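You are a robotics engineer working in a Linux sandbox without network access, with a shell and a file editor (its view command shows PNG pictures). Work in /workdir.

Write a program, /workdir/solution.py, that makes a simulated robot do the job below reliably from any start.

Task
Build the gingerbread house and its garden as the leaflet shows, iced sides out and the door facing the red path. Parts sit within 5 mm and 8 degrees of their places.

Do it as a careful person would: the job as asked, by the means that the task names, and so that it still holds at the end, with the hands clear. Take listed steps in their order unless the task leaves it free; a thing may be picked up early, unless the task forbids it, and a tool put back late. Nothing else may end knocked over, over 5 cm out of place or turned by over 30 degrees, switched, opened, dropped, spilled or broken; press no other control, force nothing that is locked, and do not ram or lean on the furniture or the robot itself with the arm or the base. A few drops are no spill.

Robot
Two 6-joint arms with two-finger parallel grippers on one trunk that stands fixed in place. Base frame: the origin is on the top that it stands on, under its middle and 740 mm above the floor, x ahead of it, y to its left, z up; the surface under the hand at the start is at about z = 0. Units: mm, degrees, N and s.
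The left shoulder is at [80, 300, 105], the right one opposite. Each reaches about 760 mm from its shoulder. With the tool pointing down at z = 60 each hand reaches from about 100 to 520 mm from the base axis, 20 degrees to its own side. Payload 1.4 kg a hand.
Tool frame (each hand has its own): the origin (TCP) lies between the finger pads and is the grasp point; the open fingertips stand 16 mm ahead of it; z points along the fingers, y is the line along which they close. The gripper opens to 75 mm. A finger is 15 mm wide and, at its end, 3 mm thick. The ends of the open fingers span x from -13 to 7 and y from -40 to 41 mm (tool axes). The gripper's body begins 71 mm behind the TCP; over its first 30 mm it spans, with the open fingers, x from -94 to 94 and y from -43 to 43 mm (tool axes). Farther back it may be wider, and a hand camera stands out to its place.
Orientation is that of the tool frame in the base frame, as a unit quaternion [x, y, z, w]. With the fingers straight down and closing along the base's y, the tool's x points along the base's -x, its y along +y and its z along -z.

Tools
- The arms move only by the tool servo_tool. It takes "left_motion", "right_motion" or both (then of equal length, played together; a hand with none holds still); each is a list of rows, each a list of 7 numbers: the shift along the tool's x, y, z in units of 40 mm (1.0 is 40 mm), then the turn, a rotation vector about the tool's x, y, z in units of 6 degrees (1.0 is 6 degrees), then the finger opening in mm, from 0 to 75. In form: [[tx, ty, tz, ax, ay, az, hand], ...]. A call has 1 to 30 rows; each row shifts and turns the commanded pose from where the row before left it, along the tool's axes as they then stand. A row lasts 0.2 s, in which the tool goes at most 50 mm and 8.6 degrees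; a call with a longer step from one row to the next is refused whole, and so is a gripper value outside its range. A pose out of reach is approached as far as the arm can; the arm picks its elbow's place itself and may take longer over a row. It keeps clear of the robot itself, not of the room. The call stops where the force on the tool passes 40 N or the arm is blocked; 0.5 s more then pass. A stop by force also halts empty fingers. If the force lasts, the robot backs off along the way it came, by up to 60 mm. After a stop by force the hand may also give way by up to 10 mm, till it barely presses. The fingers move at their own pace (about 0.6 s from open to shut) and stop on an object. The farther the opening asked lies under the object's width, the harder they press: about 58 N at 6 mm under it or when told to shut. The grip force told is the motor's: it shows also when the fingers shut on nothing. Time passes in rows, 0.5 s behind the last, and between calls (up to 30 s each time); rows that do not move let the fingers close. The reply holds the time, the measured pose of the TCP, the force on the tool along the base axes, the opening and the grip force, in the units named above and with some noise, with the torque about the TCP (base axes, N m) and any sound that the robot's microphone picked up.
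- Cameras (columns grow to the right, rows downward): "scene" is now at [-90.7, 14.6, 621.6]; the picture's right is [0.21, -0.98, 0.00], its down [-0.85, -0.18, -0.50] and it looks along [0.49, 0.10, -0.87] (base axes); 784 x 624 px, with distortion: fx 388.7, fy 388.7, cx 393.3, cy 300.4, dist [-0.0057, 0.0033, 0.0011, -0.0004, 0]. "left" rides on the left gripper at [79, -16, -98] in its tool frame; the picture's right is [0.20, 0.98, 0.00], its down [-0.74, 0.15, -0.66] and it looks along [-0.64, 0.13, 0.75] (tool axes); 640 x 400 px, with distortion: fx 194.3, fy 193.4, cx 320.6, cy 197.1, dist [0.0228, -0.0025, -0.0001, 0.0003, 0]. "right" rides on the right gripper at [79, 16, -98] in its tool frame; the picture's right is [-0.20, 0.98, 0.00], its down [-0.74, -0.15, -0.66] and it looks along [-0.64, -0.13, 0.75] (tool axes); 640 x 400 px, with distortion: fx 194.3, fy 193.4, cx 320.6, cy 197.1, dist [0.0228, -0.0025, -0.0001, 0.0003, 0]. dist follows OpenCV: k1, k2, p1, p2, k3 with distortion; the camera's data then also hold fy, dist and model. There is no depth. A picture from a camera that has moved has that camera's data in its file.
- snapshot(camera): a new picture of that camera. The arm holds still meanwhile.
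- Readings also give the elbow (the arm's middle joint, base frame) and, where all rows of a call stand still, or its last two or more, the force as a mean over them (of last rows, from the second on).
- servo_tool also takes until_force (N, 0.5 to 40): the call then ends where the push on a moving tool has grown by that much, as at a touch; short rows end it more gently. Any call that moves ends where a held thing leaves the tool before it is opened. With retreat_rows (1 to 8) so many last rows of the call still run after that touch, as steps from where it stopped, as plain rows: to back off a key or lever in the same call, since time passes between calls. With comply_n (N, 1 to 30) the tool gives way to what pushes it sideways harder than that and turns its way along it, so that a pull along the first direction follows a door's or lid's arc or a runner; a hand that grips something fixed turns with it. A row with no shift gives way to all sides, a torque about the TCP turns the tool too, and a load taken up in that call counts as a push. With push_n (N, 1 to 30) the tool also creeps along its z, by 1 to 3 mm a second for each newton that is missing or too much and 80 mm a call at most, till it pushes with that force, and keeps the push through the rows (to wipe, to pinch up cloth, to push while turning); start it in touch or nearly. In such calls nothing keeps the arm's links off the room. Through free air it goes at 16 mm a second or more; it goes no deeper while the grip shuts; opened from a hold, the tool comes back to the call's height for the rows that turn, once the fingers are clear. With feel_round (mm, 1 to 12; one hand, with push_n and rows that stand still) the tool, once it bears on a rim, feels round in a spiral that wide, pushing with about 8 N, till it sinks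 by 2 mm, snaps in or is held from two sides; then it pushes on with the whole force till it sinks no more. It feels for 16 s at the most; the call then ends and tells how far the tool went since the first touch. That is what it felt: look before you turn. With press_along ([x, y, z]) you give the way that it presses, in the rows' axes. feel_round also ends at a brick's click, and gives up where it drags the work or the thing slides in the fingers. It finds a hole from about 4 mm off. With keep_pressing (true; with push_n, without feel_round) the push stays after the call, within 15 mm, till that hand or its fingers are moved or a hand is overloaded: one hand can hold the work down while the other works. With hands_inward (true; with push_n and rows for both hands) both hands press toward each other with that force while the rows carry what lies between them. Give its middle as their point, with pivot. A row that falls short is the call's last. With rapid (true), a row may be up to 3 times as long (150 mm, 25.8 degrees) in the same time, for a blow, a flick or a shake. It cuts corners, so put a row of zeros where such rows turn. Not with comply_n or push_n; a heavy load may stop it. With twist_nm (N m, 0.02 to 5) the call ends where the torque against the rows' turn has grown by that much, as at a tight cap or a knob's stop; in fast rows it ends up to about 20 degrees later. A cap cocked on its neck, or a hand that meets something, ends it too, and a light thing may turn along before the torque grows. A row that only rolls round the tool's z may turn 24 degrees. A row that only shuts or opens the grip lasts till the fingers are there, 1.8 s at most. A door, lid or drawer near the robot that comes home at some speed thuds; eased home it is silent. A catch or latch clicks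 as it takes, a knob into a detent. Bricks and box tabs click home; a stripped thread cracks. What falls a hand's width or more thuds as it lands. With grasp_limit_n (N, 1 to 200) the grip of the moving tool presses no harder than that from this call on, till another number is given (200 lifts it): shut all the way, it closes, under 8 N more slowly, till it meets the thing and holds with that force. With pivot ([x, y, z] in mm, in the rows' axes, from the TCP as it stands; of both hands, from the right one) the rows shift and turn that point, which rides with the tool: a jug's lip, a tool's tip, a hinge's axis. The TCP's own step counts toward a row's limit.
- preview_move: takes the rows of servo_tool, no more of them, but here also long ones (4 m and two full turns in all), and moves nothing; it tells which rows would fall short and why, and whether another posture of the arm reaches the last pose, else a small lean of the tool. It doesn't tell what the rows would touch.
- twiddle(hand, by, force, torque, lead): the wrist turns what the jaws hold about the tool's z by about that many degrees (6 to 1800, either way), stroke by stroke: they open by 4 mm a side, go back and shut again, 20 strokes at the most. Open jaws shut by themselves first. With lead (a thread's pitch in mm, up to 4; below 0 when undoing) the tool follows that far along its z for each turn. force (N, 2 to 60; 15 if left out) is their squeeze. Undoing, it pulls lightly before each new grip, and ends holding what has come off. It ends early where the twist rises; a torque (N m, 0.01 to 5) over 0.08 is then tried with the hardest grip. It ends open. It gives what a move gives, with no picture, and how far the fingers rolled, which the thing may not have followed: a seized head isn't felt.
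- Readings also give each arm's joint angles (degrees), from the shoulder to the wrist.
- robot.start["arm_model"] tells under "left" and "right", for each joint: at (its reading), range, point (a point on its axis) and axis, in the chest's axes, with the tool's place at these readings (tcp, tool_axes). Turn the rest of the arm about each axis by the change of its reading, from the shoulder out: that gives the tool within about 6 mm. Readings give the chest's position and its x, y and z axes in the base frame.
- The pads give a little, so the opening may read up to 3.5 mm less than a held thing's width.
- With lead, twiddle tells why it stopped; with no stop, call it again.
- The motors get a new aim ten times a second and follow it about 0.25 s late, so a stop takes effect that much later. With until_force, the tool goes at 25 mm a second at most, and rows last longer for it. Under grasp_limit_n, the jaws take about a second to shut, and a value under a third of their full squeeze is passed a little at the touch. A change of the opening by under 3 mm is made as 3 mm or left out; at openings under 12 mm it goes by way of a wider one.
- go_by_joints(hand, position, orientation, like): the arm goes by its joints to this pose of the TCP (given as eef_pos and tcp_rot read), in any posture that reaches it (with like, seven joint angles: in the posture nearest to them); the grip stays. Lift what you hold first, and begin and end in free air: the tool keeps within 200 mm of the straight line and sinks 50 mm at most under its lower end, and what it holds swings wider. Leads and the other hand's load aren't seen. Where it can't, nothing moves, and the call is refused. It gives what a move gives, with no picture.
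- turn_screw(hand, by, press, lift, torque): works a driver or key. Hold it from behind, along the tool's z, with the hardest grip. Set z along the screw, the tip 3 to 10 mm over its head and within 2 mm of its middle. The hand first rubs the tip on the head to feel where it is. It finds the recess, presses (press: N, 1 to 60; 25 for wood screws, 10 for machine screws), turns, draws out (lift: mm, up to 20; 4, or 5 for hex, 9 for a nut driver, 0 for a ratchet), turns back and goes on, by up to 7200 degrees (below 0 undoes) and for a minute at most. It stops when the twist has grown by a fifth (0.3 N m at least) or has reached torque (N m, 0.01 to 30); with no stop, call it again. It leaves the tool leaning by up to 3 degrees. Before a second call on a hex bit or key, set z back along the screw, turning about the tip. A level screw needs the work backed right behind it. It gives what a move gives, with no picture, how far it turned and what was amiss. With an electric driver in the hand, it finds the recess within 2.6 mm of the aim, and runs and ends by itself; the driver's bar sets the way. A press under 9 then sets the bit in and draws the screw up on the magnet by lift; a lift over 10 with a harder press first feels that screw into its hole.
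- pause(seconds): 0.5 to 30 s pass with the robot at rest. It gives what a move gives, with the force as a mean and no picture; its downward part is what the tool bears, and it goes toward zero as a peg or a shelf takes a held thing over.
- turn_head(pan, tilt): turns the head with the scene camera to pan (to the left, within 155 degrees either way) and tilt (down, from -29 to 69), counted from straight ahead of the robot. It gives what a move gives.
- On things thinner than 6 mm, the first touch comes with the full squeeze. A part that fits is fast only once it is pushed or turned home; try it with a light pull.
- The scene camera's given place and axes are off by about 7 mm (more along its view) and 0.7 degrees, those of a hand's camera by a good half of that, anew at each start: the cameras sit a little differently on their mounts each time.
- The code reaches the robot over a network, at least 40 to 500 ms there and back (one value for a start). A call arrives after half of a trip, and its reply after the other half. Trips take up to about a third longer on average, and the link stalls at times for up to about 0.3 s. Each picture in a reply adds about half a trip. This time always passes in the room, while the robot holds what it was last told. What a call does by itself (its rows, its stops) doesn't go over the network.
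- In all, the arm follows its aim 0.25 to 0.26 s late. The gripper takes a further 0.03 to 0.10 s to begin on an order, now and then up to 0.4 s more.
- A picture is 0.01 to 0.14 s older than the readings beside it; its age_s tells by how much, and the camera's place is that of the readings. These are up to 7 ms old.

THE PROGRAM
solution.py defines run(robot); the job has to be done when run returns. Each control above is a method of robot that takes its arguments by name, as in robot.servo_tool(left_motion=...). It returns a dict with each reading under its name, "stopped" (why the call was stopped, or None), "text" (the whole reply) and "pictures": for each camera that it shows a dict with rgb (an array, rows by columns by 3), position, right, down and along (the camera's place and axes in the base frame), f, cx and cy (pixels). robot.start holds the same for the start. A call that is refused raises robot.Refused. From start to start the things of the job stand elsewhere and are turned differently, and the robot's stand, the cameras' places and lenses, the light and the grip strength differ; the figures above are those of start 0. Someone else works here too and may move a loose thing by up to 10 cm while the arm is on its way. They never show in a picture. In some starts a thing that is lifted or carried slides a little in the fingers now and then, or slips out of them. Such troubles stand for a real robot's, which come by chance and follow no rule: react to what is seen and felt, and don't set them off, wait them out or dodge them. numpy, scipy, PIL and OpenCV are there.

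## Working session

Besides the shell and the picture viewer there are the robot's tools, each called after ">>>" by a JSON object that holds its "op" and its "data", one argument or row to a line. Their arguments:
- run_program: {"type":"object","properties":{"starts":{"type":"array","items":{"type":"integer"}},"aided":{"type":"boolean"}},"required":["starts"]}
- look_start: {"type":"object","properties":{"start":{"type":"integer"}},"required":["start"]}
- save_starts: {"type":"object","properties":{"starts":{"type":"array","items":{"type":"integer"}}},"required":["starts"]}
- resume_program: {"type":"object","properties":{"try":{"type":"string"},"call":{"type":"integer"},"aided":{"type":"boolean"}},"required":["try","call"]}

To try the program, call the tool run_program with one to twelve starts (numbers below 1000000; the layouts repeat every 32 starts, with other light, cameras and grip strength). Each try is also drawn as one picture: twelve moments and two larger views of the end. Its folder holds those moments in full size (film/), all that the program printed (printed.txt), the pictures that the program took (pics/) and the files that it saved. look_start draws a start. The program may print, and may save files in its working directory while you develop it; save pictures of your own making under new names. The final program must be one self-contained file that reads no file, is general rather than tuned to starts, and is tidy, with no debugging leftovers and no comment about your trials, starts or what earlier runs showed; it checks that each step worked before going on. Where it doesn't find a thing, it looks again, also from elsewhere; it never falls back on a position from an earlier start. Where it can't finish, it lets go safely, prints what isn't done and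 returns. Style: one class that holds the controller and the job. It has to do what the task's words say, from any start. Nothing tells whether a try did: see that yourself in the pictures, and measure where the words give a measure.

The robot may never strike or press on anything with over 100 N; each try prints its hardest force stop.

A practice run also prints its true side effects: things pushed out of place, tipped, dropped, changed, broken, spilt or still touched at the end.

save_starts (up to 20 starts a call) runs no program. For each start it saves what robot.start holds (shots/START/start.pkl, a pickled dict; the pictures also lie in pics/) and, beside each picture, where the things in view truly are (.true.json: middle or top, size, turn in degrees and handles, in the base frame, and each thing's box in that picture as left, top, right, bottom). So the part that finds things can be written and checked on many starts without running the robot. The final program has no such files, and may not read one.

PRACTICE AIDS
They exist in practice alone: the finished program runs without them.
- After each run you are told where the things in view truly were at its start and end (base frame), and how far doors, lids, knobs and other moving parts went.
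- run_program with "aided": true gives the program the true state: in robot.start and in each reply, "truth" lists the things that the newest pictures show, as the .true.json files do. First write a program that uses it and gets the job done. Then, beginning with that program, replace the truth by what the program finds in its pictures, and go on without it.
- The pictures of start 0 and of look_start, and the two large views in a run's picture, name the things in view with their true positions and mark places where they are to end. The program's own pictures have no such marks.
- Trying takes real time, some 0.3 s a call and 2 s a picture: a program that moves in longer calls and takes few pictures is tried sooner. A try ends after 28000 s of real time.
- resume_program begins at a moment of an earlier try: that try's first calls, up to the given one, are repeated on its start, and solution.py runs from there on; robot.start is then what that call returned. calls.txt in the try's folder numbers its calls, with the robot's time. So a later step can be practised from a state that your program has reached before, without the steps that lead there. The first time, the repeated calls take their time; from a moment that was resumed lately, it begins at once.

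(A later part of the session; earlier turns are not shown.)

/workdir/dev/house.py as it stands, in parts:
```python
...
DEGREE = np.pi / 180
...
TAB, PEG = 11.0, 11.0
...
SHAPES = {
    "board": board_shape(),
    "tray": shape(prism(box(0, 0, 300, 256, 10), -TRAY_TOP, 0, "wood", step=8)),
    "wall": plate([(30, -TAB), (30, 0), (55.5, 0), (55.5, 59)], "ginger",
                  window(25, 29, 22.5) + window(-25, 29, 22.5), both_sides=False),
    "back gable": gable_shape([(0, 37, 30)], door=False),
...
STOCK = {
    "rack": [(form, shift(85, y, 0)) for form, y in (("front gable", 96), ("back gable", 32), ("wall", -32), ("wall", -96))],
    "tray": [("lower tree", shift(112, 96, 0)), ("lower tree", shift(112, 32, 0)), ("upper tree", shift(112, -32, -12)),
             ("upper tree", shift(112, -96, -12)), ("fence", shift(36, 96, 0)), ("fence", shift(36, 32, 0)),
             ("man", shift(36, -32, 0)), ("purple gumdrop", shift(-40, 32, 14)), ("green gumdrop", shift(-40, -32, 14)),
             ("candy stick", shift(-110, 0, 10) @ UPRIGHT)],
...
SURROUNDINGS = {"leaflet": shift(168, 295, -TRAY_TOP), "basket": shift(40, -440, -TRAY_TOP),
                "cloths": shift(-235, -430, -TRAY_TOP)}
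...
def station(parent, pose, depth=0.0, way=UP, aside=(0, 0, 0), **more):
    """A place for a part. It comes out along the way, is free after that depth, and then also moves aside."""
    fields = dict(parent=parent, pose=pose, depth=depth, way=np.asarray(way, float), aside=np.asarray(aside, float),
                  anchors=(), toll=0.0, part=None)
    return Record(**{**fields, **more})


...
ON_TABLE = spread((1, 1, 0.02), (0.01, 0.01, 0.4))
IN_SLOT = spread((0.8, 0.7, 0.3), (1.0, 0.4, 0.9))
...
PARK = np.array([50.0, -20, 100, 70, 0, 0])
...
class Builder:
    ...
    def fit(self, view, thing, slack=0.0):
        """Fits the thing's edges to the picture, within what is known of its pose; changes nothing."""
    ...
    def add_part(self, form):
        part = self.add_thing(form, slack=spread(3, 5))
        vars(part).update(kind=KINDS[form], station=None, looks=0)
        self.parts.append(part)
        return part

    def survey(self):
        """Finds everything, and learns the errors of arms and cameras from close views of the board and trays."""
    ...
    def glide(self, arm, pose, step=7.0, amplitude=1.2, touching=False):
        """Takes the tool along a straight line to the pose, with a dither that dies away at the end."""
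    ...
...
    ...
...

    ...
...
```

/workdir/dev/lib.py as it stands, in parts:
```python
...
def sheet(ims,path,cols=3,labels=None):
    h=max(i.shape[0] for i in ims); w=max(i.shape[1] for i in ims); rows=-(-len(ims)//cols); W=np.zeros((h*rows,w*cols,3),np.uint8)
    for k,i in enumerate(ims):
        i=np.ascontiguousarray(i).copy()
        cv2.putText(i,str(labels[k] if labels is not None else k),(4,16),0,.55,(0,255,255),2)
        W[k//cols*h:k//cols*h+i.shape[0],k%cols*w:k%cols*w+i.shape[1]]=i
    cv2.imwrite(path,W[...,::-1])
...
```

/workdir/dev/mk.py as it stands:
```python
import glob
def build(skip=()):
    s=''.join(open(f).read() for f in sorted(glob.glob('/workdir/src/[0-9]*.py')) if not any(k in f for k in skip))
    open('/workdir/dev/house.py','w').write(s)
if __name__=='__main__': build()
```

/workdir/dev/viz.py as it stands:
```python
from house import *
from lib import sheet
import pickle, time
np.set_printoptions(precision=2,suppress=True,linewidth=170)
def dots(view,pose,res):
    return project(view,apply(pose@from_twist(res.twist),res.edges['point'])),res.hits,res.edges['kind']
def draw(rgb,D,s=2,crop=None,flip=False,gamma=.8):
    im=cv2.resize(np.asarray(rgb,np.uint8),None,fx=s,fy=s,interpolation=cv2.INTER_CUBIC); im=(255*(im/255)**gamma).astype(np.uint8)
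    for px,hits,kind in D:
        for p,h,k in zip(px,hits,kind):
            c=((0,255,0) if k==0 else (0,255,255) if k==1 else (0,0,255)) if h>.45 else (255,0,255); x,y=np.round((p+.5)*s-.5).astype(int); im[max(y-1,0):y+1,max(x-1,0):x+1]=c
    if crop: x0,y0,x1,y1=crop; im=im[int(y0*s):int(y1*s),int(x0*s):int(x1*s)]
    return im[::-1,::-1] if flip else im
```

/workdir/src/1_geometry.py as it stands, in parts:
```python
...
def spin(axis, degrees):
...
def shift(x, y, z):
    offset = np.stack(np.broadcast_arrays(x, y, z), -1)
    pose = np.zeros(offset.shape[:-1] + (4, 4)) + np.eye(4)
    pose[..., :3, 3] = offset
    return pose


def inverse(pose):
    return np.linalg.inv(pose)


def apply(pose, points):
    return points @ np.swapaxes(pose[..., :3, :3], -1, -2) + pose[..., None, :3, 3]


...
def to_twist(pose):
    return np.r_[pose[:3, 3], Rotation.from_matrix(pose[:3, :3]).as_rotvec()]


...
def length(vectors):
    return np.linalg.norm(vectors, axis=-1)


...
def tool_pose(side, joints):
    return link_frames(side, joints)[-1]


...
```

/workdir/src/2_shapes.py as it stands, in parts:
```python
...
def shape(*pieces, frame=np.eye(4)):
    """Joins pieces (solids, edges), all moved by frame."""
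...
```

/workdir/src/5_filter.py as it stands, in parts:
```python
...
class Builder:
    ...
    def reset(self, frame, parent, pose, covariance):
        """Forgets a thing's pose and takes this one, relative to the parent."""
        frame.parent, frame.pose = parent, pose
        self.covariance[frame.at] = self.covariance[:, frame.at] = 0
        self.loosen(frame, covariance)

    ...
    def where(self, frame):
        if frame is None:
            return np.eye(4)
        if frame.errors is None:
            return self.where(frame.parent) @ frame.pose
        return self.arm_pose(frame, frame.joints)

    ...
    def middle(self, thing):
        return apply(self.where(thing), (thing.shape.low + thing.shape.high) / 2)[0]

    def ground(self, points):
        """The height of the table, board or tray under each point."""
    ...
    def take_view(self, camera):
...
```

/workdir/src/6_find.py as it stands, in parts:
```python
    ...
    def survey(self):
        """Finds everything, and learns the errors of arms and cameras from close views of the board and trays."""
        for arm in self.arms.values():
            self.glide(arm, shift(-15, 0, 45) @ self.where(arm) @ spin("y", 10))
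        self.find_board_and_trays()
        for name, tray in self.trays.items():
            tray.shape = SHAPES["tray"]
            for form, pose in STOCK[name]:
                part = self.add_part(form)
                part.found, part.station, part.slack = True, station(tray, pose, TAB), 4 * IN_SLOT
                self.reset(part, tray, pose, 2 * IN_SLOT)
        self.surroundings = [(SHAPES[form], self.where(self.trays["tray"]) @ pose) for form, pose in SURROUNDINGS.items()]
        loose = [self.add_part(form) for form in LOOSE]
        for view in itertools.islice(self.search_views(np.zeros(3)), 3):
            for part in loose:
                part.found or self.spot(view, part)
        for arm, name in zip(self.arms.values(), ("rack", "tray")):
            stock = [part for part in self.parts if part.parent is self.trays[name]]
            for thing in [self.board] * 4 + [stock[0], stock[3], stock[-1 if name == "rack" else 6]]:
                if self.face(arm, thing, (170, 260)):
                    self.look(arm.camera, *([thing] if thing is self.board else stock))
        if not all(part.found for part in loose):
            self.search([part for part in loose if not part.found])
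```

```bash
                gaps[near] = np.minimum(gaps[near], surface_distance(form, apply(inverse(pose), centres[near])) - radii[near])
        for *centre, radius in robot[((robot[:, :3] + robot[:, 3:] > floor) & (robot[:, :3] - robot[:, 3:] < roof)).all(1)]:
            near = np.flatnonzero((low[:, 2] < centre[2] + radius) & (np.abs(centres[:, 1] - centre[1]) < radius + 2 * most))
            gaps[near] = np.minimum(gaps[near], length(centres[near] - centre) - radius - radii[near])
        return gaps.reshape(balls.shape[:-1]).min(-1)

    def arm_clearance(self, arm, joints):
        """The room around the arm and what it holds at each of these joint readings."""
        joints = joints + self.joint_error(arm, joints.mean(0))
        balls = hand_balls(arm.side, arm.width if arm.held else max(arm.width, arm.opening))
        if arm.held:
            hull = apply(arm.jaws.pose @ arm.held.pose, arm.held.shape.hull)
            balls = np.vstack([balls, np.c_[hull, np.zeros(len(hull))]])
        tools = from_twist(arm.errors[24:]) @ tool_pose(arm.side, joints)
        balls = np.concatenate([carried(tools, balls), link_balls(arm.side, joints)[:, 4:]], 1)
        other = next(other for other in self.arms.values() if other is not arm)
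        robot = [POLE_BALLS, BASE_BALLS, link_balls(other.side, other.joints), carried(self.where(other), HAND_BOUNDS)]
        return self.clearance(balls, self.obstacles(), np.vstack(robot))

    def leg(self, arm, start, goal, ends):
        """Closely spaced joint readings from start to goal and the room at each; None if there is too little.
        Less will do near the ends of the whole way, given as (tool position, room there)."""
        path = np.linspace(start, goal, int(length((goal - start) * JOINT_REACH) / 14) + 2)
        gaps, tips = self.arm_clearance(arm, path), tool_pose(arm.side, path)[:, :3, 3]
        needed = np.min([np.minimum(gap - 2 + 0.15 * length(tips - tip), 26) for tip, gap in ends], 0)
        return (path, gaps) if (gaps > needed).all() else None

    def route(self, arm, goal):
        """A clear way through joint space: the shortest chain of legs over raised and random postures."""
        nodes = np.array([arm.command, goal])
        ends = list(zip(tool_pose(arm.side, nodes)[:, :3, 3], np.minimum(self.arm_clearance(arm, nodes), 20)))
        lifts = [(0, -s, e, p, 0, 0) for s, e, p in ((4, 0, 0), (8, 4, 2), (14, 6, 0), (22, 10, 0), (35, 20, 0))]
        extra, legs = np.vstack([nodes + lift for lift in lifts]), {}
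        for _ in range(4):
            extra = extra[joint_room(extra) > 3]
            nodes = np.vstack([nodes, extra[self.arm_clearance(arm, extra) > 15]]) if len(extra) else nodes
            costs = cdist(nodes * JOINT_REACH, nodes * JOINT_REACH) + 30
            for _ in range(40):
                for (a, b), leg in legs.items():
                    costs[a, b] = costs[a, b] if leg else np.inf
                before, chain = dijkstra(costs, indices=0, return_predecessors=True)[1], [1]
                while chain[0] > 0:
                    chain.insert(0, before[chain[0]])
                if chain[0] < 0:
                    break
                for a, b in zip(chain, chain[1:]):
                    if (a, b) not in legs:
                        legs[a, b] = self.leg(arm, nodes[a], nodes[b], ends)
                    if not legs[a, b]:
                        break
                else:
                    return [legs[pair] for pair in zip(chain, chain[1:])]
            between = nodes[0] + self.random.uniform(0, 1, (30, 1)).round(0) * (goal - nodes[0])
            extra = between + self.random.normal((0, -8, 3, 0, 0, 0), 12, (30, 6)) * self.random.uniform(0.2, 1.3, (30, 1))
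        raise Trouble(f"no clear way for the {arm.name} arm")

    def travel(self, arm, goal, settle=False):
        """Goes to the joint readings by a clear way, the more slowly the less room there is."""
        rows = []
        for path, gaps in self.route(arm, goal):
            poses = tool_pose(arm.side, path)
            steps = inverse(poses[:-1]) @ poses[1:]
            turns = Rotation.from_matrix(steps[:, :3, :3]).magnitude() / (7.5 * DEGREE)
            speeds = np.clip(np.minimum(gaps[1:], gaps[:-1]), 8, 42)
            clock = np.r_[0, np.cumsum(np.maximum(length(steps[:, :3, 3]) / speeds, turns) + 1e-6)]
            times = np.linspace(0, clock[-1], int(clock[-1]) + 2)[1:]
            rows += list(np.transpose([np.interp(times, clock, column) for column in path.T]))
        if settle:
            self.settle(arm, rows)
        else:
            self.play(arm, np.array(rows))

    def park(self, arm):
        if not arm.parked:
            self.travel(arm, PARK * [arm.side, 1, 1, 1, 1, 1])
            arm.parked = True

    def make_room(self, arm):
        for other in self.arms.values():
            if other is not arm:
                self.park(other)

E
cat > src/8_plan.py <<'E'
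    # ------------------------------------------------------------ choosing grasps and stations

    def at_station(self, place, height=0.0):
        """A part's pose at the station, or that far along the way out of it."""
        offset = place.way * height + place.aside * max(0.0, height - place.depth - 2)
        for seat, point in place.anchors:
            moved = apply(seat.part.pose, np.array(point, float)) - apply(seat.pose, np.array(point, float))
            offset = offset + moved[0] * [1, 1, 0] / len(place.anchors)
        return self.where(place.parent) @ shift(*offset) @ place.pose

    def departure(self, part):
        """The station that a part is at, as it truly stands or lies there."""
        origin, world = part.station or station(None, None), self.where(part)
        axes = world[:3, :3].T @ self.where(origin.parent)[:3, :3]
        level = np.degrees(np.arctan2(world[2, 1], world[2, 0])) if len(part.kind.turns) > 2 else 0
        return station(part, spin("z", level), origin.depth, axes @ origin.way, axes @ origin.aside)

    def top(self, place):
        return max(place.depth + 22, 42)

    def grasp_costs(self, arm, part, place, holds, spare=18.0):
        """How awkward each grasp (columns) is with the part in each of its turns (rows) at the station."""
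        holds_at = part.kind.turns[:, None] @ np.array([grasp.pose for grasp in holds])
        tools = np.array([self.at_station(place, h) @ holds_at for h in np.linspace(0, self.top(place), 3)])
        joints = solve_joints(arm.side, tools)
        room = joint_room(joints - self.joint_error(arm, JOINT_MIDDLE)).min(0)
        usable = (room > 4) & (tools[0, ..., 2, 2] < -0.3) & (np.abs(tools[0, ..., 2, 1]) < (0.8 if place.depth else 0.3))
        widths = np.broadcast_to([grasp.width for grasp in holds], usable.shape)
        obstacles = self.obstacles(part) + [(part.shape, self.at_station(place))]
        gaps = np.zeros(usable.shape)
        for width in np.unique(widths[usable]):
            hand = hand_balls(arm.side, width + spare)
            hand[:, 3] += 0.04 * length(hand[:, :3] - 16 * UP)
            for stage in range(3):
                chosen = usable & (widths == width)
                if chosen.any():
                    balls = np.concatenate([carried(tools[stage][chosen], hand), link_balls(arm.side, joints[stage][chosen])[:, 7:]], 1)
                    gap = self.clearance(balls, obstacles, most=8.0)
                    gaps[chosen] = np.minimum(gaps[chosen], gap) if stage else gap
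                    usable[chosen] &= gap > 0.5
        reach = length(tools[0, ..., :2, 3] - [60, 300 * arm.side])
        costs = 10 / np.maximum(gaps, 0.1) + 16 / np.maximum(room - 2, 0.1) + (reach / 520) ** 4 + 2 * (1 + tools[0, ..., 2, 2])
        return np.where(usable, costs + [grasp.cost for grasp in holds], np.inf)

    def resting_places(self, part, count):
        """Free places on the table or a tray where the part can be laid down."""
        hull, board = part.shape.hull[::3], self.where(self.board)
        spots = np.c_[self.random.uniform(90, 420, 1500), self.random.uniform(-330, 480, 1500), np.zeros(1500)]
        spots[:, 2] = self.ground(spots)
        rests = np.array(part.kind.rests)[self.random.integers(len(part.kind.rests), size=1500)]
        poses = shift(*spots.T) @ spin("z", self.random.uniform(0, 360, 1500)) @ rests
        points = apply(poses, hull)
        wider = points + 10 * unit((points - spots[:, None]) * [1, 1, 0])
        good = (self.ground(wider) == spots[:, 2:]).all(1) & (spots[:, 2] != board[2, 3])
        good &= spots[:, 1] < self.where(self.trays["rack"])[1, 3] + 130
        poses, points = poses[good], points[good]
        tops = [self.board, *self.trays.values()]
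        balls = np.concatenate([points, np.zeros(points.shape[:2] + (1,))], -1)
        gaps = self.clearance(balls, self.obstacles(part, *tops), table=False)
        chosen = np.flatnonzero(gaps > 14)[:count]
        return [station(None, poses[k], toll=6 + 60 / gaps[k] + 2 * (poses[k, 2, 3] > TRAY_TOP)) for k in chosen]

    def lodgings(self, part, seat):
        """Other empty seats that the part can stand in for a while."""
        forms = LODGINGS.get(part.name, (part.name,))
        seats = [other for other in self.seats if other is not seat and other.form in forms and not other.part
                 and all(carrier.part for carrier, _ in other.anchors)]
        turns = FLIPS if len(part.kind.turns) == 1 else FLIPS[:1]
        return [Record(**{**vars(other), "pose": other.pose @ turn, "toll": 9.0}) for other in seats for turn in turns]

    def plan(self, part, seat, direct=True):
        """The arm, grasp and stations for the next move of the part toward its seat, with as few regrasps as will do.
        The stations come with the cost that is still to go from there."""
        holds, arms = part.kind.grasps, list(self.arms.values())

        def costs_at(place):
            return np.concatenate([self.grasp_costs(arm, part, place, holds) for arm in arms], 1)

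        origin = self.departure(part)
        taking = costs_at(origin)
        places, costs = [seat], [costs_at(seat).min(0)]
        if not direct or (taking.min(0) + costs[0]).min() > 17:
            standing = part.name != "roof" and len(part.kind.turns) <= 2
            places += self.lodgings(part, seat) if standing else self.resting_places(part, 50)
            costs += [costs_at(place).min(0) for place in places[1:]]
        costs, to_go = np.array(costs), np.r_[0, np.full(len(places) - 1, np.inf)]
        for _ in range(3):
            holding = (costs + to_go[:, None]).min(0)
            to_go[1:] = (costs[1:] + holding).min(1) + [place.toll for place in places[1:]]
        if not direct:
            to_go = np.r_[np.inf, np.minimum(to_go[1:], 99)]
        totals = taking + (costs + to_go[:, None]).min(0)
        if not np.isfinite(totals.min()):
            raise Trouble(f"no way to take the {part.name} to its place")
        turn, choice = np.unravel_index(np.argmin(totals), totals.shape)
        self.attach(part, part.parent, origin.pose @ part.kind.turns[turn])
        order = np.argsort(np.minimum(costs[:, choice], 1e3) + to_go)[:8]
        return arms[choice // len(holds)], holds[choice % len(holds)], [(places[k], to_go[k]) for k in order], totals.min()

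E
python - <<'E'
p='/workdir/src/7_motion.py'; s=open(p).read()
s=s.replace("most=45.0):","most=45.0, table=True):").replace("gaps = np.minimum(centres[:, 2] - radii, most)","gaps = np.minimum(centres[:, 2] - radii, most) if table else np.full(len(radii), most)")
s=s.replace("def obstacles(self, *ignored, loose=True):","def obstacles(self, *ignored):")
open(p,'w').write(s)
p='/workdir/src/6_find.py'; s=open(p).read()
s=s.replace("self.obstacles(part, loose=False)","self.obstacles(part)")
open(p,'w').write(s)
p='/workdir/src/1_geometry.py'; s=open(p).read()
s=s.replace("POLE_BALLS =","HAND_BOUNDS = np.array([[-15, 0, -10, 50.0], [-44, 0, -70, 66], [-44, 0, -140, 40], [60, 0, -105, 52]])\nPOLE_BALLS =",1)
s=s.replace("JOINT_AXES =","JOINT_REACH = np.array([7.5, 8, 6.5, 4.5, 3.5, 2.2])  # about how far a degree moves the hand\nJOINT_AXES =",1)
open(p,'w').write(s)
p='/workdir/src/3_vision.py'; s=open(p).read()
s=s.replace('''

def make_view(''','''HAND_LENS = dict(focal=np.full(2, 194.0), centre=np.array([320, 200]), distortion=np.zeros(5), size=np.array([640, 400]))


def make_view(''')
s=s.replace('''                  focal=focal, centre=np.array([picture["cx"], picture["cy"]]),''','''                  focal=focal, centre=np.array([picture["cx"], picture["cy"]]), size=np.array(image.shape[1::-1]),''')
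s=s.replace("np.array(view.image.shape[1::-1]) - 1 - border","view.size - 1 - border")
open(p,'w').write(s)
E
cat > src/9_job.py <<'E'
    # ------------------------------------------------------------ handling a part

    def lose(self, arm):
        part, arm.held = arm.held, None
        self.attach(part, None)
        part.found, part.station, arm.opening = False, None, 30.0
        raise Trouble(f"the {part.name} slipped out of the {arm.name} hand")

    def grip(self, arm, opening):
        arm.opening = opening
        self.play(arm, np.array([arm.command]), grasp_limit_n=GRIP_FORCE)

    def pick(self, arm, part, grasp):
        """Takes the part and lifts it clear."""
        place = self.departure(part)
        place.pose = np.eye(4)
        self.make_room(arm)
        arm.opening = grasp.width + 18
        for height in (self.top(place), 0):
            if height:
                self.travel(arm, self.aim(arm, self.at_station(place, height) @ grasp.pose), settle=True)
            else:
                self.glide(arm, self.at_station(place) @ grasp.pose)
            if self.look(arm.camera, part) is False and height:
                part.found = False
                raise Trouble(f"the {part.name} is not where it was")
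        if mismatch(self.where(arm), self.where(part) @ grasp.pose)[0] > 0.9:
            self.glide(arm, self.where(part) @ grasp.pose)
        lift = self.at_station(place, self.top(place))[:3, 3] - self.where(part)[:3, 3]
        free = self.at_station(place, place.depth + 3)[:3, 3] - self.where(part)[:3, 3]
        start = self.arm_pose(arm, arm.command)
        self.grip(arm, 0.0)
        if not -4.5 < arm.width - grasp.width < 2.5:
            self.grip(arm, grasp.width + 18)
            self.glide(arm, shift(*lift) @ start)
            part.looks = 0
            raise Trouble(f"the fingers missed the {part.name}")
        self.take(arm, part, grasp)
        if place.depth:
            self.glide(arm, shift(*free) @ start, step=3)
        self.glide(arm, shift(*lift) @ start)

    def take(self, arm, part, grasp):
        """Notes that the part is in the jaws, which have centred it."""
        if part.parent:
            self.loosen(part.parent, ON_TABLE)
        if part.station:
            part.station.part = None
        arm.held = part
        self.attach(part, arm.jaws)
        self.loosen(part, turned(spread((0.25, 1.5, 0.25), (2, 0.4, 2)), shift(0, 0, -8) @ part.pose))
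        part.slack = turned(9 * IN_JAWS, shift(0, 0, -8) @ part.pose)
        across = part.pose[1, :3]
        slopes = np.c_[np.tile(across, (len(grasp.pinch), 1)), np.cross(grasp.pinch, across)]
        self.constrain(part, arm.jaws, slopes, apply(part.pose, grasp.pinch)[:, 1], 0.08)

    def tool_for(self, arm, pose):
        """The tool's pose that gives the held part this one."""
        return pose @ inverse(arm.jaws.pose @ arm.held.pose)

    def height_over(self, part, place):
        way = self.where(place.parent)[:3, :3] @ place.way
        return (self.where(part)[:3, 3] - self.at_station(place)[:3, 3]) @ way

    def choose_station(self, arm, part, options):
        """The best of the stations for the part as it truly sits in the jaws; its axes are renamed to suit."""
        hold = [Record(pose=inverse(arm.jaws.pose @ part.pose), width=arm.width, cost=0)]
        costs = np.array([self.grasp_costs(arm, part, place, hold, 12)[:, 0] + to_go for place, to_go in options])
        if not np.isfinite(costs.min()):
            raise Trouble(f"the {part.name} cannot be put down as it is held")
        choice, turn = np.unravel_index(np.argmin(costs), costs.shape)
        part.slack = turned(part.slack, inverse(part.kind.turns[turn]))
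        self.attach(part, arm.jaws, inverse(part.kind.turns[turn]))
        return options[choice][0]

    def insert(self, arm, part, place):
        """Brings the held part home at the station, trying a little to each side where it does not go in."""
        carriers = [place.parent] + [seat.part for seat, _ in place.anchors]
        self.travel(arm, self.aim(arm, self.tool_for(arm, self.at_station(place, self.top(place)))), settle=True)
        self.look(arm.camera, *carriers, part)
        for nudge in NUDGES if place.depth else NUDGES[:1]:
            self.glide(arm, self.tool_for(arm, self.at_station(place, place.depth + 5)))
            self.look(arm.camera, *carriers, part)
            if not place.depth:
                break
            beside = shift(*nudge, 0)
            self.glide(arm, self.tool_for(arm, self.at_station(place, place.depth + 2) @ beside), amplitude=1.0)
            self.glide(arm, self.tool_for(arm, self.at_station(place, place.depth - 6) @ beside), step=1.5, amplitude=1.0)
            self.loosen(place.parent, ON_TABLE / 4)
            if self.height_over(part, place) < place.depth - 3.5:
                break
        else:
            raise Trouble(f"the {part.name} does not go in")
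        self.glide(arm, self.tool_for(arm, self.at_station(place, 0.5)), step=2 + place.depth / 20, amplitude=1.0)
        self.look(arm.camera, *carriers, part)

    def release(self, arm, part, place):
        """Lets go of the part, draws back and looks at it."""
        lift = self.at_station(place, self.top(place))[:3, 3] - self.at_station(place)[:3, 3]
        lift = lift - (lift @ self.where(arm)[:3, 1]) * self.where(arm)[:3, 1]
        seated = place.parent is not None
        self.attach(part, place.parent)
        if seated:
            self.reset(part, place.parent, inverse(self.where(place.parent)) @ self.at_station(place), IN_SLOT)
        else:
            self.loosen(part, spread(2, 4))
        arm.held, part.station, place.part, part.looks = None, place, part, 0
        part.slack = spread(3, 5)
        self.grip(arm, arm.width + 14)
        self.glide(arm, shift(*lift) @ self.arm_pose(arm, arm.command))
        if self.look(arm.camera, place.parent, part) is False:
            print("not seen after release", part.name)

    def move_part(self, part, seat, direct=True):
        """One pick and place that brings the part to its seat, or nearer to it."""
        if not part.found:
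            self.search([part])
        if part.parent is None:
            self.inspect(part)
        arm, grasp, options, _ = self.plan(part, seat, direct)
        self.pick(arm, part, grasp)
        self.look(arm.camera, part)
        place = self.choose_station(arm, part, options)
        self.insert(arm, part, place)
        self.release(arm, part, place)

    # ------------------------------------------------------------ the job

    def is_placed(self, part):
        return any(seat.part is part for seat in self.seats)

    def over_board(self, part):
        local = apply(inverse(self.where(self.board)) @ self.where(part), part.shape.hull)
        return part.found and part.parent is None and (np.abs(local[:, :2]) < self.board.shape.high[:2] - 5).all(1).any()

    def fill(self, seat):
        for _ in range(6):
            spare = [part for part in self.parts if part.name == seat.form and not self.is_placed(part)]
            part = max(spare, key=lambda part: (part.parent is self.board, self.middle(part)[1]))
            blocking = [other for other in self.parts if other is not part and self.over_board(other)]
            if blocking:
                goal = [other for other in self.seats if other.form == blocking[0].name][-1]
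                self.move_part(blocking[0], station(self.board, goal.pose, goal.depth, goal.way), direct=False)
            else:
                self.move_part(part, seat)
            if seat.part:
                return

    def build(self):
        self.survey()
        for seat in self.seats:
            self.fill(seat)
        for arm in self.arms.values():
            self.park(arm)


def run(robot):
    Builder(robot).build()
E
python - <<'E'
p='/workdir/src/5_filter.py'; s=open(p).read()
s=s.replace("PARK =","NUDGES = [(0, 0), (0, 0), (1.5, 0), (-1.5, 0), (0, 1.3), (0, -1.3), (3, 0), (-3, 0)]\nPARK =")
open(p,'w').write(s)
E
cd dev; python -c "
import mk; mk.build()
import time; t=time.time(); import house; print(time.time()-t)
for k,v in house.KINDS.items(): print(k,len(v.grasps),len(house.SHAPES[k].hull))
print(len(house.hand_balls(1,20)))"
```

```text
0.6874425411224365
wall 50 110
back gable 100 150
front gable 100 150
lower tree 100 104
upper tree 100 116
fence 50 64
man 100 80
roof 120 282
candy stick 38 202
orange lollipop 130 81
red lollipop 130 81
green gumdrop 114 42
purple gumdrop 114 42
yellow gumdrop 114 42
220
```

```bash
cd /workdir/dev; cat > t6.py <<'E'
import mk; mk.build()
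from viz import *
import json,sys
ims=[]; out={}
class Fake:
    def __init__(s,st): s.start=st
    def snapshot(s,camera): return s.start
for s in range(16):
    st=pickle.load(open(f'../shots/{s}/start.pkl','rb')); b=Builder(Fake(st)); t0=time.time()
    b.glide=b.park=b.turn_head=b.search=lambda *a,**k:None; b.face=lambda *a,**k:False
    b.survey(); line='%d %.1fs '%(s,time.time()-t0); v=b.take_view(b.scene); D=[]
    for p in b.parts[-5:]:
        if p.found:
            r=b.fit(v,p); W=b.where(p); line+='| %s %s tilt %.0f q%.2f e%.0f '%(p.name[:6],b.middle(p).round(),np.degrees(np.arccos(W[2,2])),r.quality,r.evidence)
            D.append(dots(v,inverse(b.where(v.camera))@W,r))
    print(line); ims.append(draw(st['pictures']['scene']['rgb'],D,1,(0,150,784,480)))
    out[s]=[(t.name,b.where(t),t.found) for t in b.things]
pickle.dump(out,open('layouts.pkl','wb'))
sheet([ims[i] for i in(9,10,11,12,13,14,15,4)],'../pics/a.png',2,(9,10,11,12,13,14,15,4))
E
python t6.py
```

```text
0 6.2s | roof [214. 272.  20.] tilt 9 q0.87 e122 | roof [258. 631.  16.] tilt 10 q0.76 e61 | red lo [ 163. -139.    2.] tilt 71 q0.81 e7 | orange [ 314. -295.   10.] tilt 86 q0.80 e18 | yellow [136.  71.  14.] tilt 3 q0.90 e12 Traceback (most recent call last):
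  File "/workdir/dev/t6.py", line 11, in <module>
    b.survey(); line='%d %.1fs '%(s,time.time()-t0); v=b.take_view(b.scene); D=[]
    ~~~~~~~~^^
  File "/workdir/dev/house.py", line 1242, in survey
    self.find_board_and_trays()
    ~~~~~~~~~~~~~~~~~~~~~~~~~^^
  File "/workdir/dev/house.py", line 1230, in find_board_and_trays
    raise Trouble("cannot find the board and both trays")
house.Trouble: cannot find the board and both trays
```

```bash
cd /workdir/dev; sed -i 's/^    b.survey(); line/    sc=b.scan; b.scan=lambda v,t,g,c,least:sc(v,t,g,c,min(least,3))\n    try: b.survey()\n    except Trouble as e: print(s,e); continue\n    line/' t6.py; sed -i 's/sheet(\[ims\[i\] for i in(9,10,11,12,13,14,15,4)\],.*/sheet(ims[-8:],"..\/pics\/a.png",2,list(out)[-8:])/' t6.py; python t6.py
```

```text
0 6.0s | roof [214. 272.  20.] tilt 9 q0.87 e122 | roof [258. 631.  16.] tilt 10 q0.76 e61 | red lo [ 163. -139.    2.] tilt 71 q0.81 e7 | orange [ 314. -295.   10.] tilt 86 q0.80 e18 | yellow [136.  71.  14.] tilt 3 q0.90 e12 
1 4.8s | roof [214. 631.  15.] tilt 8 q0.75 e67 | roof [241. 326.  11.] tilt 2 q0.88 e24 | red lo [ 431. -282.    7.] tilt 85 q0.81 e14 | orange [ 346. -272.    8.] tilt 79 q0.77 e14 | yellow [ 541. -237.   15.] tilt 3 q0.80 e7 
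2 5.8s | roof [153.  95.  19.] tilt 10 q0.84 e125 | roof [233. 324.  15.] tilt 10 q0.77 e61 | red lo [ 472. -629.   12.] tilt 90 q0.85 e15 | yellow [ 172. -162.   15.] tilt 3 q0.89 e10 
3 5.0s | roof [383.  88.  31.] tilt 0 q0.87 e106 | roof [217. 536.  30.] tilt 0 q0.83 e74 | red lo [ 547. -143.    8.] tilt 81 q0.81 e15 | orange [ 108. -104.    8.] tilt 87 q0.81 e17 | yellow [277. 166.  34.] tilt 6 q0.94 e10 
4 4.1s | roof [253. 248.  30.] tilt 0 q0.81 e106 | orange [  82. -141.    9.] tilt 82 q0.77 e16 
5 5.6s | roof [198.  90.  29.] tilt 0 q0.85 e152 | roof [ 386. -198.   31.] tilt 0 q0.86 e111 | orange [ 121. -581.    9.] tilt 80 q0.82 e19 
6 4.8s | roof [266. 158.  30.] tilt 0 q0.81 e116 | red lo [ 395. -373.   14.] tilt 93 q0.66 e12 | orange [140. -56.   6.] tilt 81 q0.82 e18 | yellow [410.  30.  33.] tilt 8 q0.95 e12 
7 5.5s | roof [296. 154.  31.] tilt 0 q0.86 e126 | roof [237. 663.  13.] tilt 8 q0.76 e59 | red lo [116.  13.   5.] tilt 82 q0.83 e16 | orange [ 437. -342.   17.] tilt 100 q0.74 e17 | yellow [519. -78.  17.] tilt 9 q0.93 e11 
8 6.2s | roof [320. 223.  31.] tilt 0 q0.88 e115 | roof [157. 526.  16.] tilt 10 q0.84 e89 | red lo [ 325. -284.    9.] tilt 100 q0.78 e12 | orange [  98. -112.    4.] tilt 76 q0.85 e11 | yellow [230. -13.  33.] tilt 3 q0.89 e11 
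9 5.3s | roof [233. 184.  29.] tilt 1 q0.85 e113 | roof [190. 497.  16.] tilt 10 q0.84 e58 | red lo [ 191. -146.    8.] tilt 89 q0.85 e22 | orange [ 609. -110.   11.] tilt 83 q0.72 e13 | yellow [ 537. -232.   16.] tilt 2 q0.87 e9 
10 6.1s | roof [231. 151.  32.] tilt 0 q0.83 e117 | roof [213. 601.  29.] tilt 0 q0.82 e108 | red lo [ 574. -159.    9.] tilt 85 q0.80 e15 | orange [ 306. -359.    9.] tilt 83 q0.69 e13 | yellow [ 514. -217.   15.] tilt 5 q0.85 e8 
11 7.1s | roof [226. 280.  34.] tilt 1 q0.81 e89 | roof [190. 566.  30.] tilt 0 q0.76 e70 | red lo [ 410. -262.   17.] tilt 110 q0.77 e15 | orange [ 636. -110.   10.] tilt 81 q0.86 e12 | yellow [334.  42.  34.] tilt 3 q0.90 e9 
12 5.3s | roof [251. 138.  31.] tilt 0 q0.86 e128 | roof [213. 589.  29.] tilt 1 q0.76 e89 | red lo [ 542. -106.   13.] tilt 95 q0.79 e16 | orange [ 270. -329.    9.] tilt 87 q0.79 e22 | yellow [ 308. -283.   11.] tilt 85 q0.91 e12 
13 5.3s | roof [175.  16.  20.] tilt 11 q0.85 e104 | roof [214. 315.  21.] tilt 7 q0.76 e81 | red lo [ 411. -638.    9.] tilt 84 q0.77 e14 | yellow [ 311. -240.   33.] tilt 5 q0.96 e10 
14 4.9s | roof [223. 185.  32.] tilt 1 q0.83 e124 | roof [ 265. -128.   33.] tilt 1 q0.84 e108 | red lo [ 533. -496.   10.] tilt 90 q0.81 e12 | yellow [474. -75.  15.] tilt 2 q0.80 e7 
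15 5.2s | roof [159.  90.  20.] tilt 7 q0.87 e153 | roof [270. 309.  19.] tilt 13 q0.77 e101 | orange [ 619. -442.   14.] tilt 91 q0.77 e15 | yellow [ 413. -600.   15.] tilt 5 q0.91 e11 
```

View /workdir/pics/a.png

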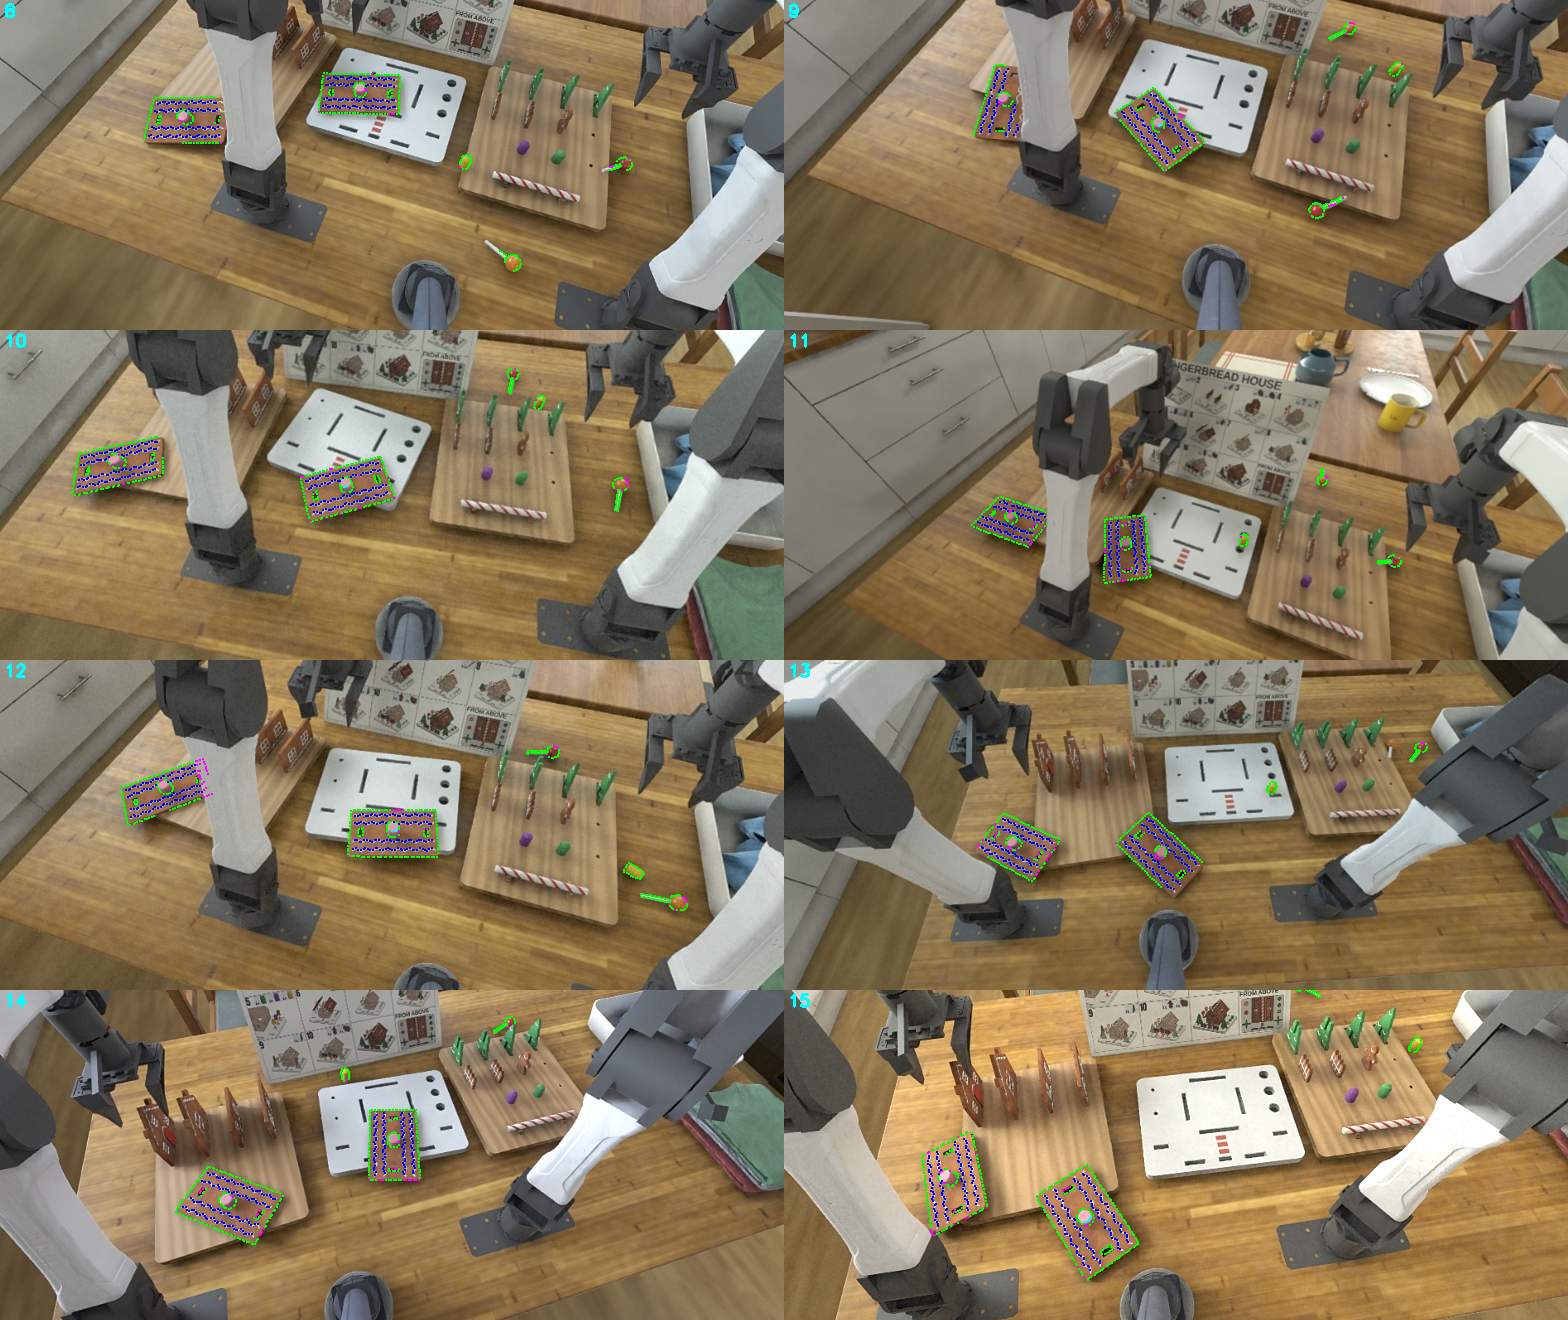

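```bash
cd /workdir/dev; cat > t7.py <<'E'
import mk; mk.build()
from viz import *
import json,sys,traceback
L=pickle.load(open('layouts.pkl','rb'))
class Fake:
    def __init__(s,st): s.start=st; s.rows=0; s.calls=0
class Sim(Builder):
    def play(s,arm,path,**k):
        P=tool_pose(arm.side,np.vstack([arm.command,path])); S=inverse(P[:-1])@P[1:]
        assert length(S[:,:3,3]).max()<50 and Rotation.from_matrix(S[:,:3,:3]).magnitude().max()<8.6*DEGREE,(length(S[:,:3,3]).max(),Rotation.from_matrix(S[:,:3,:3]).magnitude().max()/DEGREE)
        arm.parked=False; arm.command=arm.joints=path[-1]; s.robot.rows+=len(path); s.robot.calls+=1
        arm.width=arm.opening or s.gw
    def look(s,*a): return True
    def inspect(s,p): pass
    def plan(s,part,seat,direct=True):
        t=time.time(); r=super().plan(part,seat,direct); s.gw=r[1].width; s.info=(r[0].name[0],r[3],time.time()-t); return r
    def take(s,arm,part,g):
        s.t0=np.degrees(np.arccos(-s.where(arm)[2,2])); super().take(arm,part,g)
    def release(s,arm,part,place):
        s.line+='%s:%s%.0f(%.0f>%.0f)%s '%(part.name.replace(' ','')[:7],*s.info[:2],s.t0,np.degrees(np.arccos(-s.where(arm)[2,2])),'' if any(place is x for x in s.seats) else '~'+getattr(place,'name','T')[:7]); s.pt+=s.info[2]
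        super().release(arm,part,place)
def make(s):
    st=pickle.load(open(f'../shots/{s}/start.pkl','rb')); b=Sim(Fake(st)); T=L[s]; b.line=''; b.pt=0
    def flat(W,z): return shift(W[0,3],W[1,3],z)@spin('z',to_twist(W)[5]/DEGREE)
    for t,(n,W,f) in zip(b.things,T): b.reset(t,None,flat(W,18 if n=='board' else 16),ON_TABLE); t.found=True
    for name,tray in b.trays.items():
        tray.shape=SHAPES['tray']
        for form,pose in STOCK[name]:
            p=b.add_part(form); p.found,p.station=True,station(tray,pose,TAB); b.reset(p,tray,pose,IN_SLOT)
    b.surroundings=[(SHAPES[form],b.where(b.trays['tray'])@pose) for form,pose in SURROUNDINGS.items()]
    for n,W,f in T[-5:]:
        p=b.add_part(n)
        if not f: W=b.resting_places(p,1)[0].pose
        H=apply(W,p.shape.hull); W=shift(0,0,-(H[:,2]-b.ground(H)).min())@W
        b.reset(p,None,W,ON_TABLE); p.found=True
    for a in b.arms.values(): b.glide(a,shift(-15,0,45)@b.where(a)@spin('y',10))
    return b
if __name__=='__main__':
  for s in map(int,sys.argv[1:]):
    b=make(s); t0=time.time()
    for seat in b.seats:
        try: b.fill(seat)
        except Trouble as e:
            b.line+='\n  !!%s: %s\n'%(seat.name,e)
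            p=[p for p in b.parts if p.name==seat.form and not b.is_placed(p)][0]
            for a in b.arms.values(): p=a.held or p; a.held=None; a.command=a.joints=PARK*[a.side,1,1,1,1,1]
            b.reset(p,b.board,seat.pose,IN_SLOT); seat.part=p; p.station=seat
    print(s,b.line,'\n  rows',b.robot.rows,'calls',b.robot.calls,'time %.0f plan %.0f'%(time.time()-t0,b.pt),flush=True)
E
export OMP_NUM_THREADS=1; (python t7.py 0 3 > a.txt 2>&1 &  sleep 1; python t7.py 2 5 > b.txt 2>&1; wait); cat a.txt b.txt
```

```text
Traceback (most recent call last):
  File "/workdir/dev/t7.py", line 40, in <module>
    b=make(s); t0=time.time()
  File "/workdir/dev/t7.py", line 36, in make
    for a in b.arms.values(): b.glide(a,shift(-15,0,45)@b.where(a)@spin('y',10))
                              ~~~~~~~^^^^^^^^^^^^^^^^^^^^^^^^^^^^^^^^^^^^^^^^^^^
  File "/workdir/dev/house.py", line 1306, in glide
    raise Trouble(f"the {arm.name} arm cannot reach that far")
house.Trouble: the left arm cannot reach that far
Traceback (most recent call last):
  File "/workdir/dev/t7.py", line 40, in <module>
    b=make(s); t0=time.time()
  File "/workdir/dev/t7.py", line 36, in make
    for a in b.arms.values(): b.glide(a,shift(-15,0,45)@b.where(a)@spin('y',10))
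                              ~~~~~~~^^^^^^^^^^^^^^^^^^^^^^^^^^^^^^^^^^^^^^^^^^^
  File "/workdir/dev/house.py", line 1306, in glide
    raise Trouble(f"the {arm.name} arm cannot reach that far")
house.Trouble: the left arm cannot reach that far
```

```bash
cd /workdir/dev; sed -i 's/@ spin("y", 10))/@ spin("y", -15))/' ../src/6_find.py; sed -i "s/spin('y',10))/spin('y',-15))/" t7.py
cat > par.sh <<'E'
#!/bin/bash
# par.sh script "args1" "args2"
export OMP_NUM_THREADS=1 OPENBLAS_NUM_THREADS=1
cd /workdir/dev; (python $1 $2 > a.txt 2>&1 &  sleep 1; python $1 $3 > b.txt 2>&1; wait); cat a.txt b.txt
E
chmod +x par.sh; ./par.sh t7.py "0 3" "2 5"
```

```text
/workdir/dev/t7.py:18: RuntimeWarning: invalid value encountered in arccos
  s.t0=np.degrees(np.arccos(-s.where(arm)[2,2])); super().take(arm,part,g)
0 roof:l29(9>0)~T wall:l25(30>30)~back ga wall:l9(0>0) wall:l4(25>25) backgab:l72(35>35)~front g 
  !!back gable: the back gable cannot be put down as it is held

  !!front gable: no clear way for the left arm
orangel:r27(6>0)~T 
  !!orange lollipop: no clear way for the left arm
redloll:r25(23>53) greengu:r13(20>20) purpleg:r12(20>20) yellowg:l9(3>0) roof:l10(34>17) roof:r10(0>45) candyst:l7(25>25) 
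  !!left lower tree half: no clear way for the left arm
lowertr:r5(25>25) 
  !!left upper tree half: no way to take the upper tree to its place

  !!right upper tree half: no way to take the upper tree to its place
man:r11(55>55) 
  !!left fence: no way to take the fence to its place

  !!right fence: no way to take the fence to its place
 
  rows 2326 calls 197 time 22 plan 7
3 roof:l26(0>0)~T yellowg:l20(16>10)~T wall:l24(30>30)~back ga wall:l8(0>0) wall:l4(25>25) 
  !!back gable: no clear way for the left arm

  !!front gable: no clear way for the left arm

  !!orange lollipop: no clear way for the left arm

  !!red lollipop: no way to take the red lollipop to its place
greengu:r12(20>20) purpleg:r11(10>10) yellowg:l9(0>0) roof:l11(15>36) roof:r10(0>45) candyst:l7(20>20) 
  !!left lower tree half: no clear way for the left arm
lowertr:r5(25>25) 
  !!left upper tree half: no way to take the upper tree to its place

  !!right upper tree half: no way to take the upper tree to its place
man:r11(55>55) 
  !!left fence: no way to take the fence to its place

  !!right fence: no way to take the fence to its place
 
  rows 1988 calls 172 time 29 plan 9
2 wall:l21(30>30)~front g wall:r6(25>25) wall:r5(35>35) 
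  !!back gable: no way to take the back gable to its place
frontga:l7(35>35) orangel:l12(20>60) 
  !!red lollipop: no way to take the red lollipop to its place
greengu:r9(0>0) purpleg:r8(0>0) yellowg:r8(3>0) roof:l9(10>45) 
  !!right roof panel: no clear way for the right arm
candyst:r7(25>25) lowertr:r8(5>5) lowertr:r5(20>20) 
  !!left upper tree half: no way to take the upper tree to its place

  !!right upper tree half: no way to take the upper tree to its place

  !!gingerbread man: no clear way for the right arm

  !!left fence: no way to take the fence to its place

  !!right fence: no way to take the fence to its place
 
  rows 1762 calls 156 time 16 plan 2
5 roof:r26(0>0)~T wall:r23(30>30)~front g wall:r7(5>5) wall:r5(25>25) backgab:r32(45>45)~front g backgab:r12(40>40) frontga:l9(50>50) orangel:r28(0>0)~T orangel:r9(20>60) redloll:l12(30>50) greengu:r9(0>0) purpleg:r9(0>0) 
  !!yellow gumdrop: no clear way for the right arm
roof:l10(0>45) 
  !!right roof panel: no clear way for the right arm
candyst:r6(20>20) 
  !!left lower tree half: no clear way for the right arm
lowertr:r5(20>20) 
  !!left upper tree half: no way to take the upper tree to its place

  !!right upper tree half: no way to take the upper tree to its place

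  !!gingerbread man: no clear way for the right arm

  !!left fence: no way to take the fence to its place

  !!right fence: no way to take the fence to its place
 
  rows 2360 calls 196 time 24 plan 4
```

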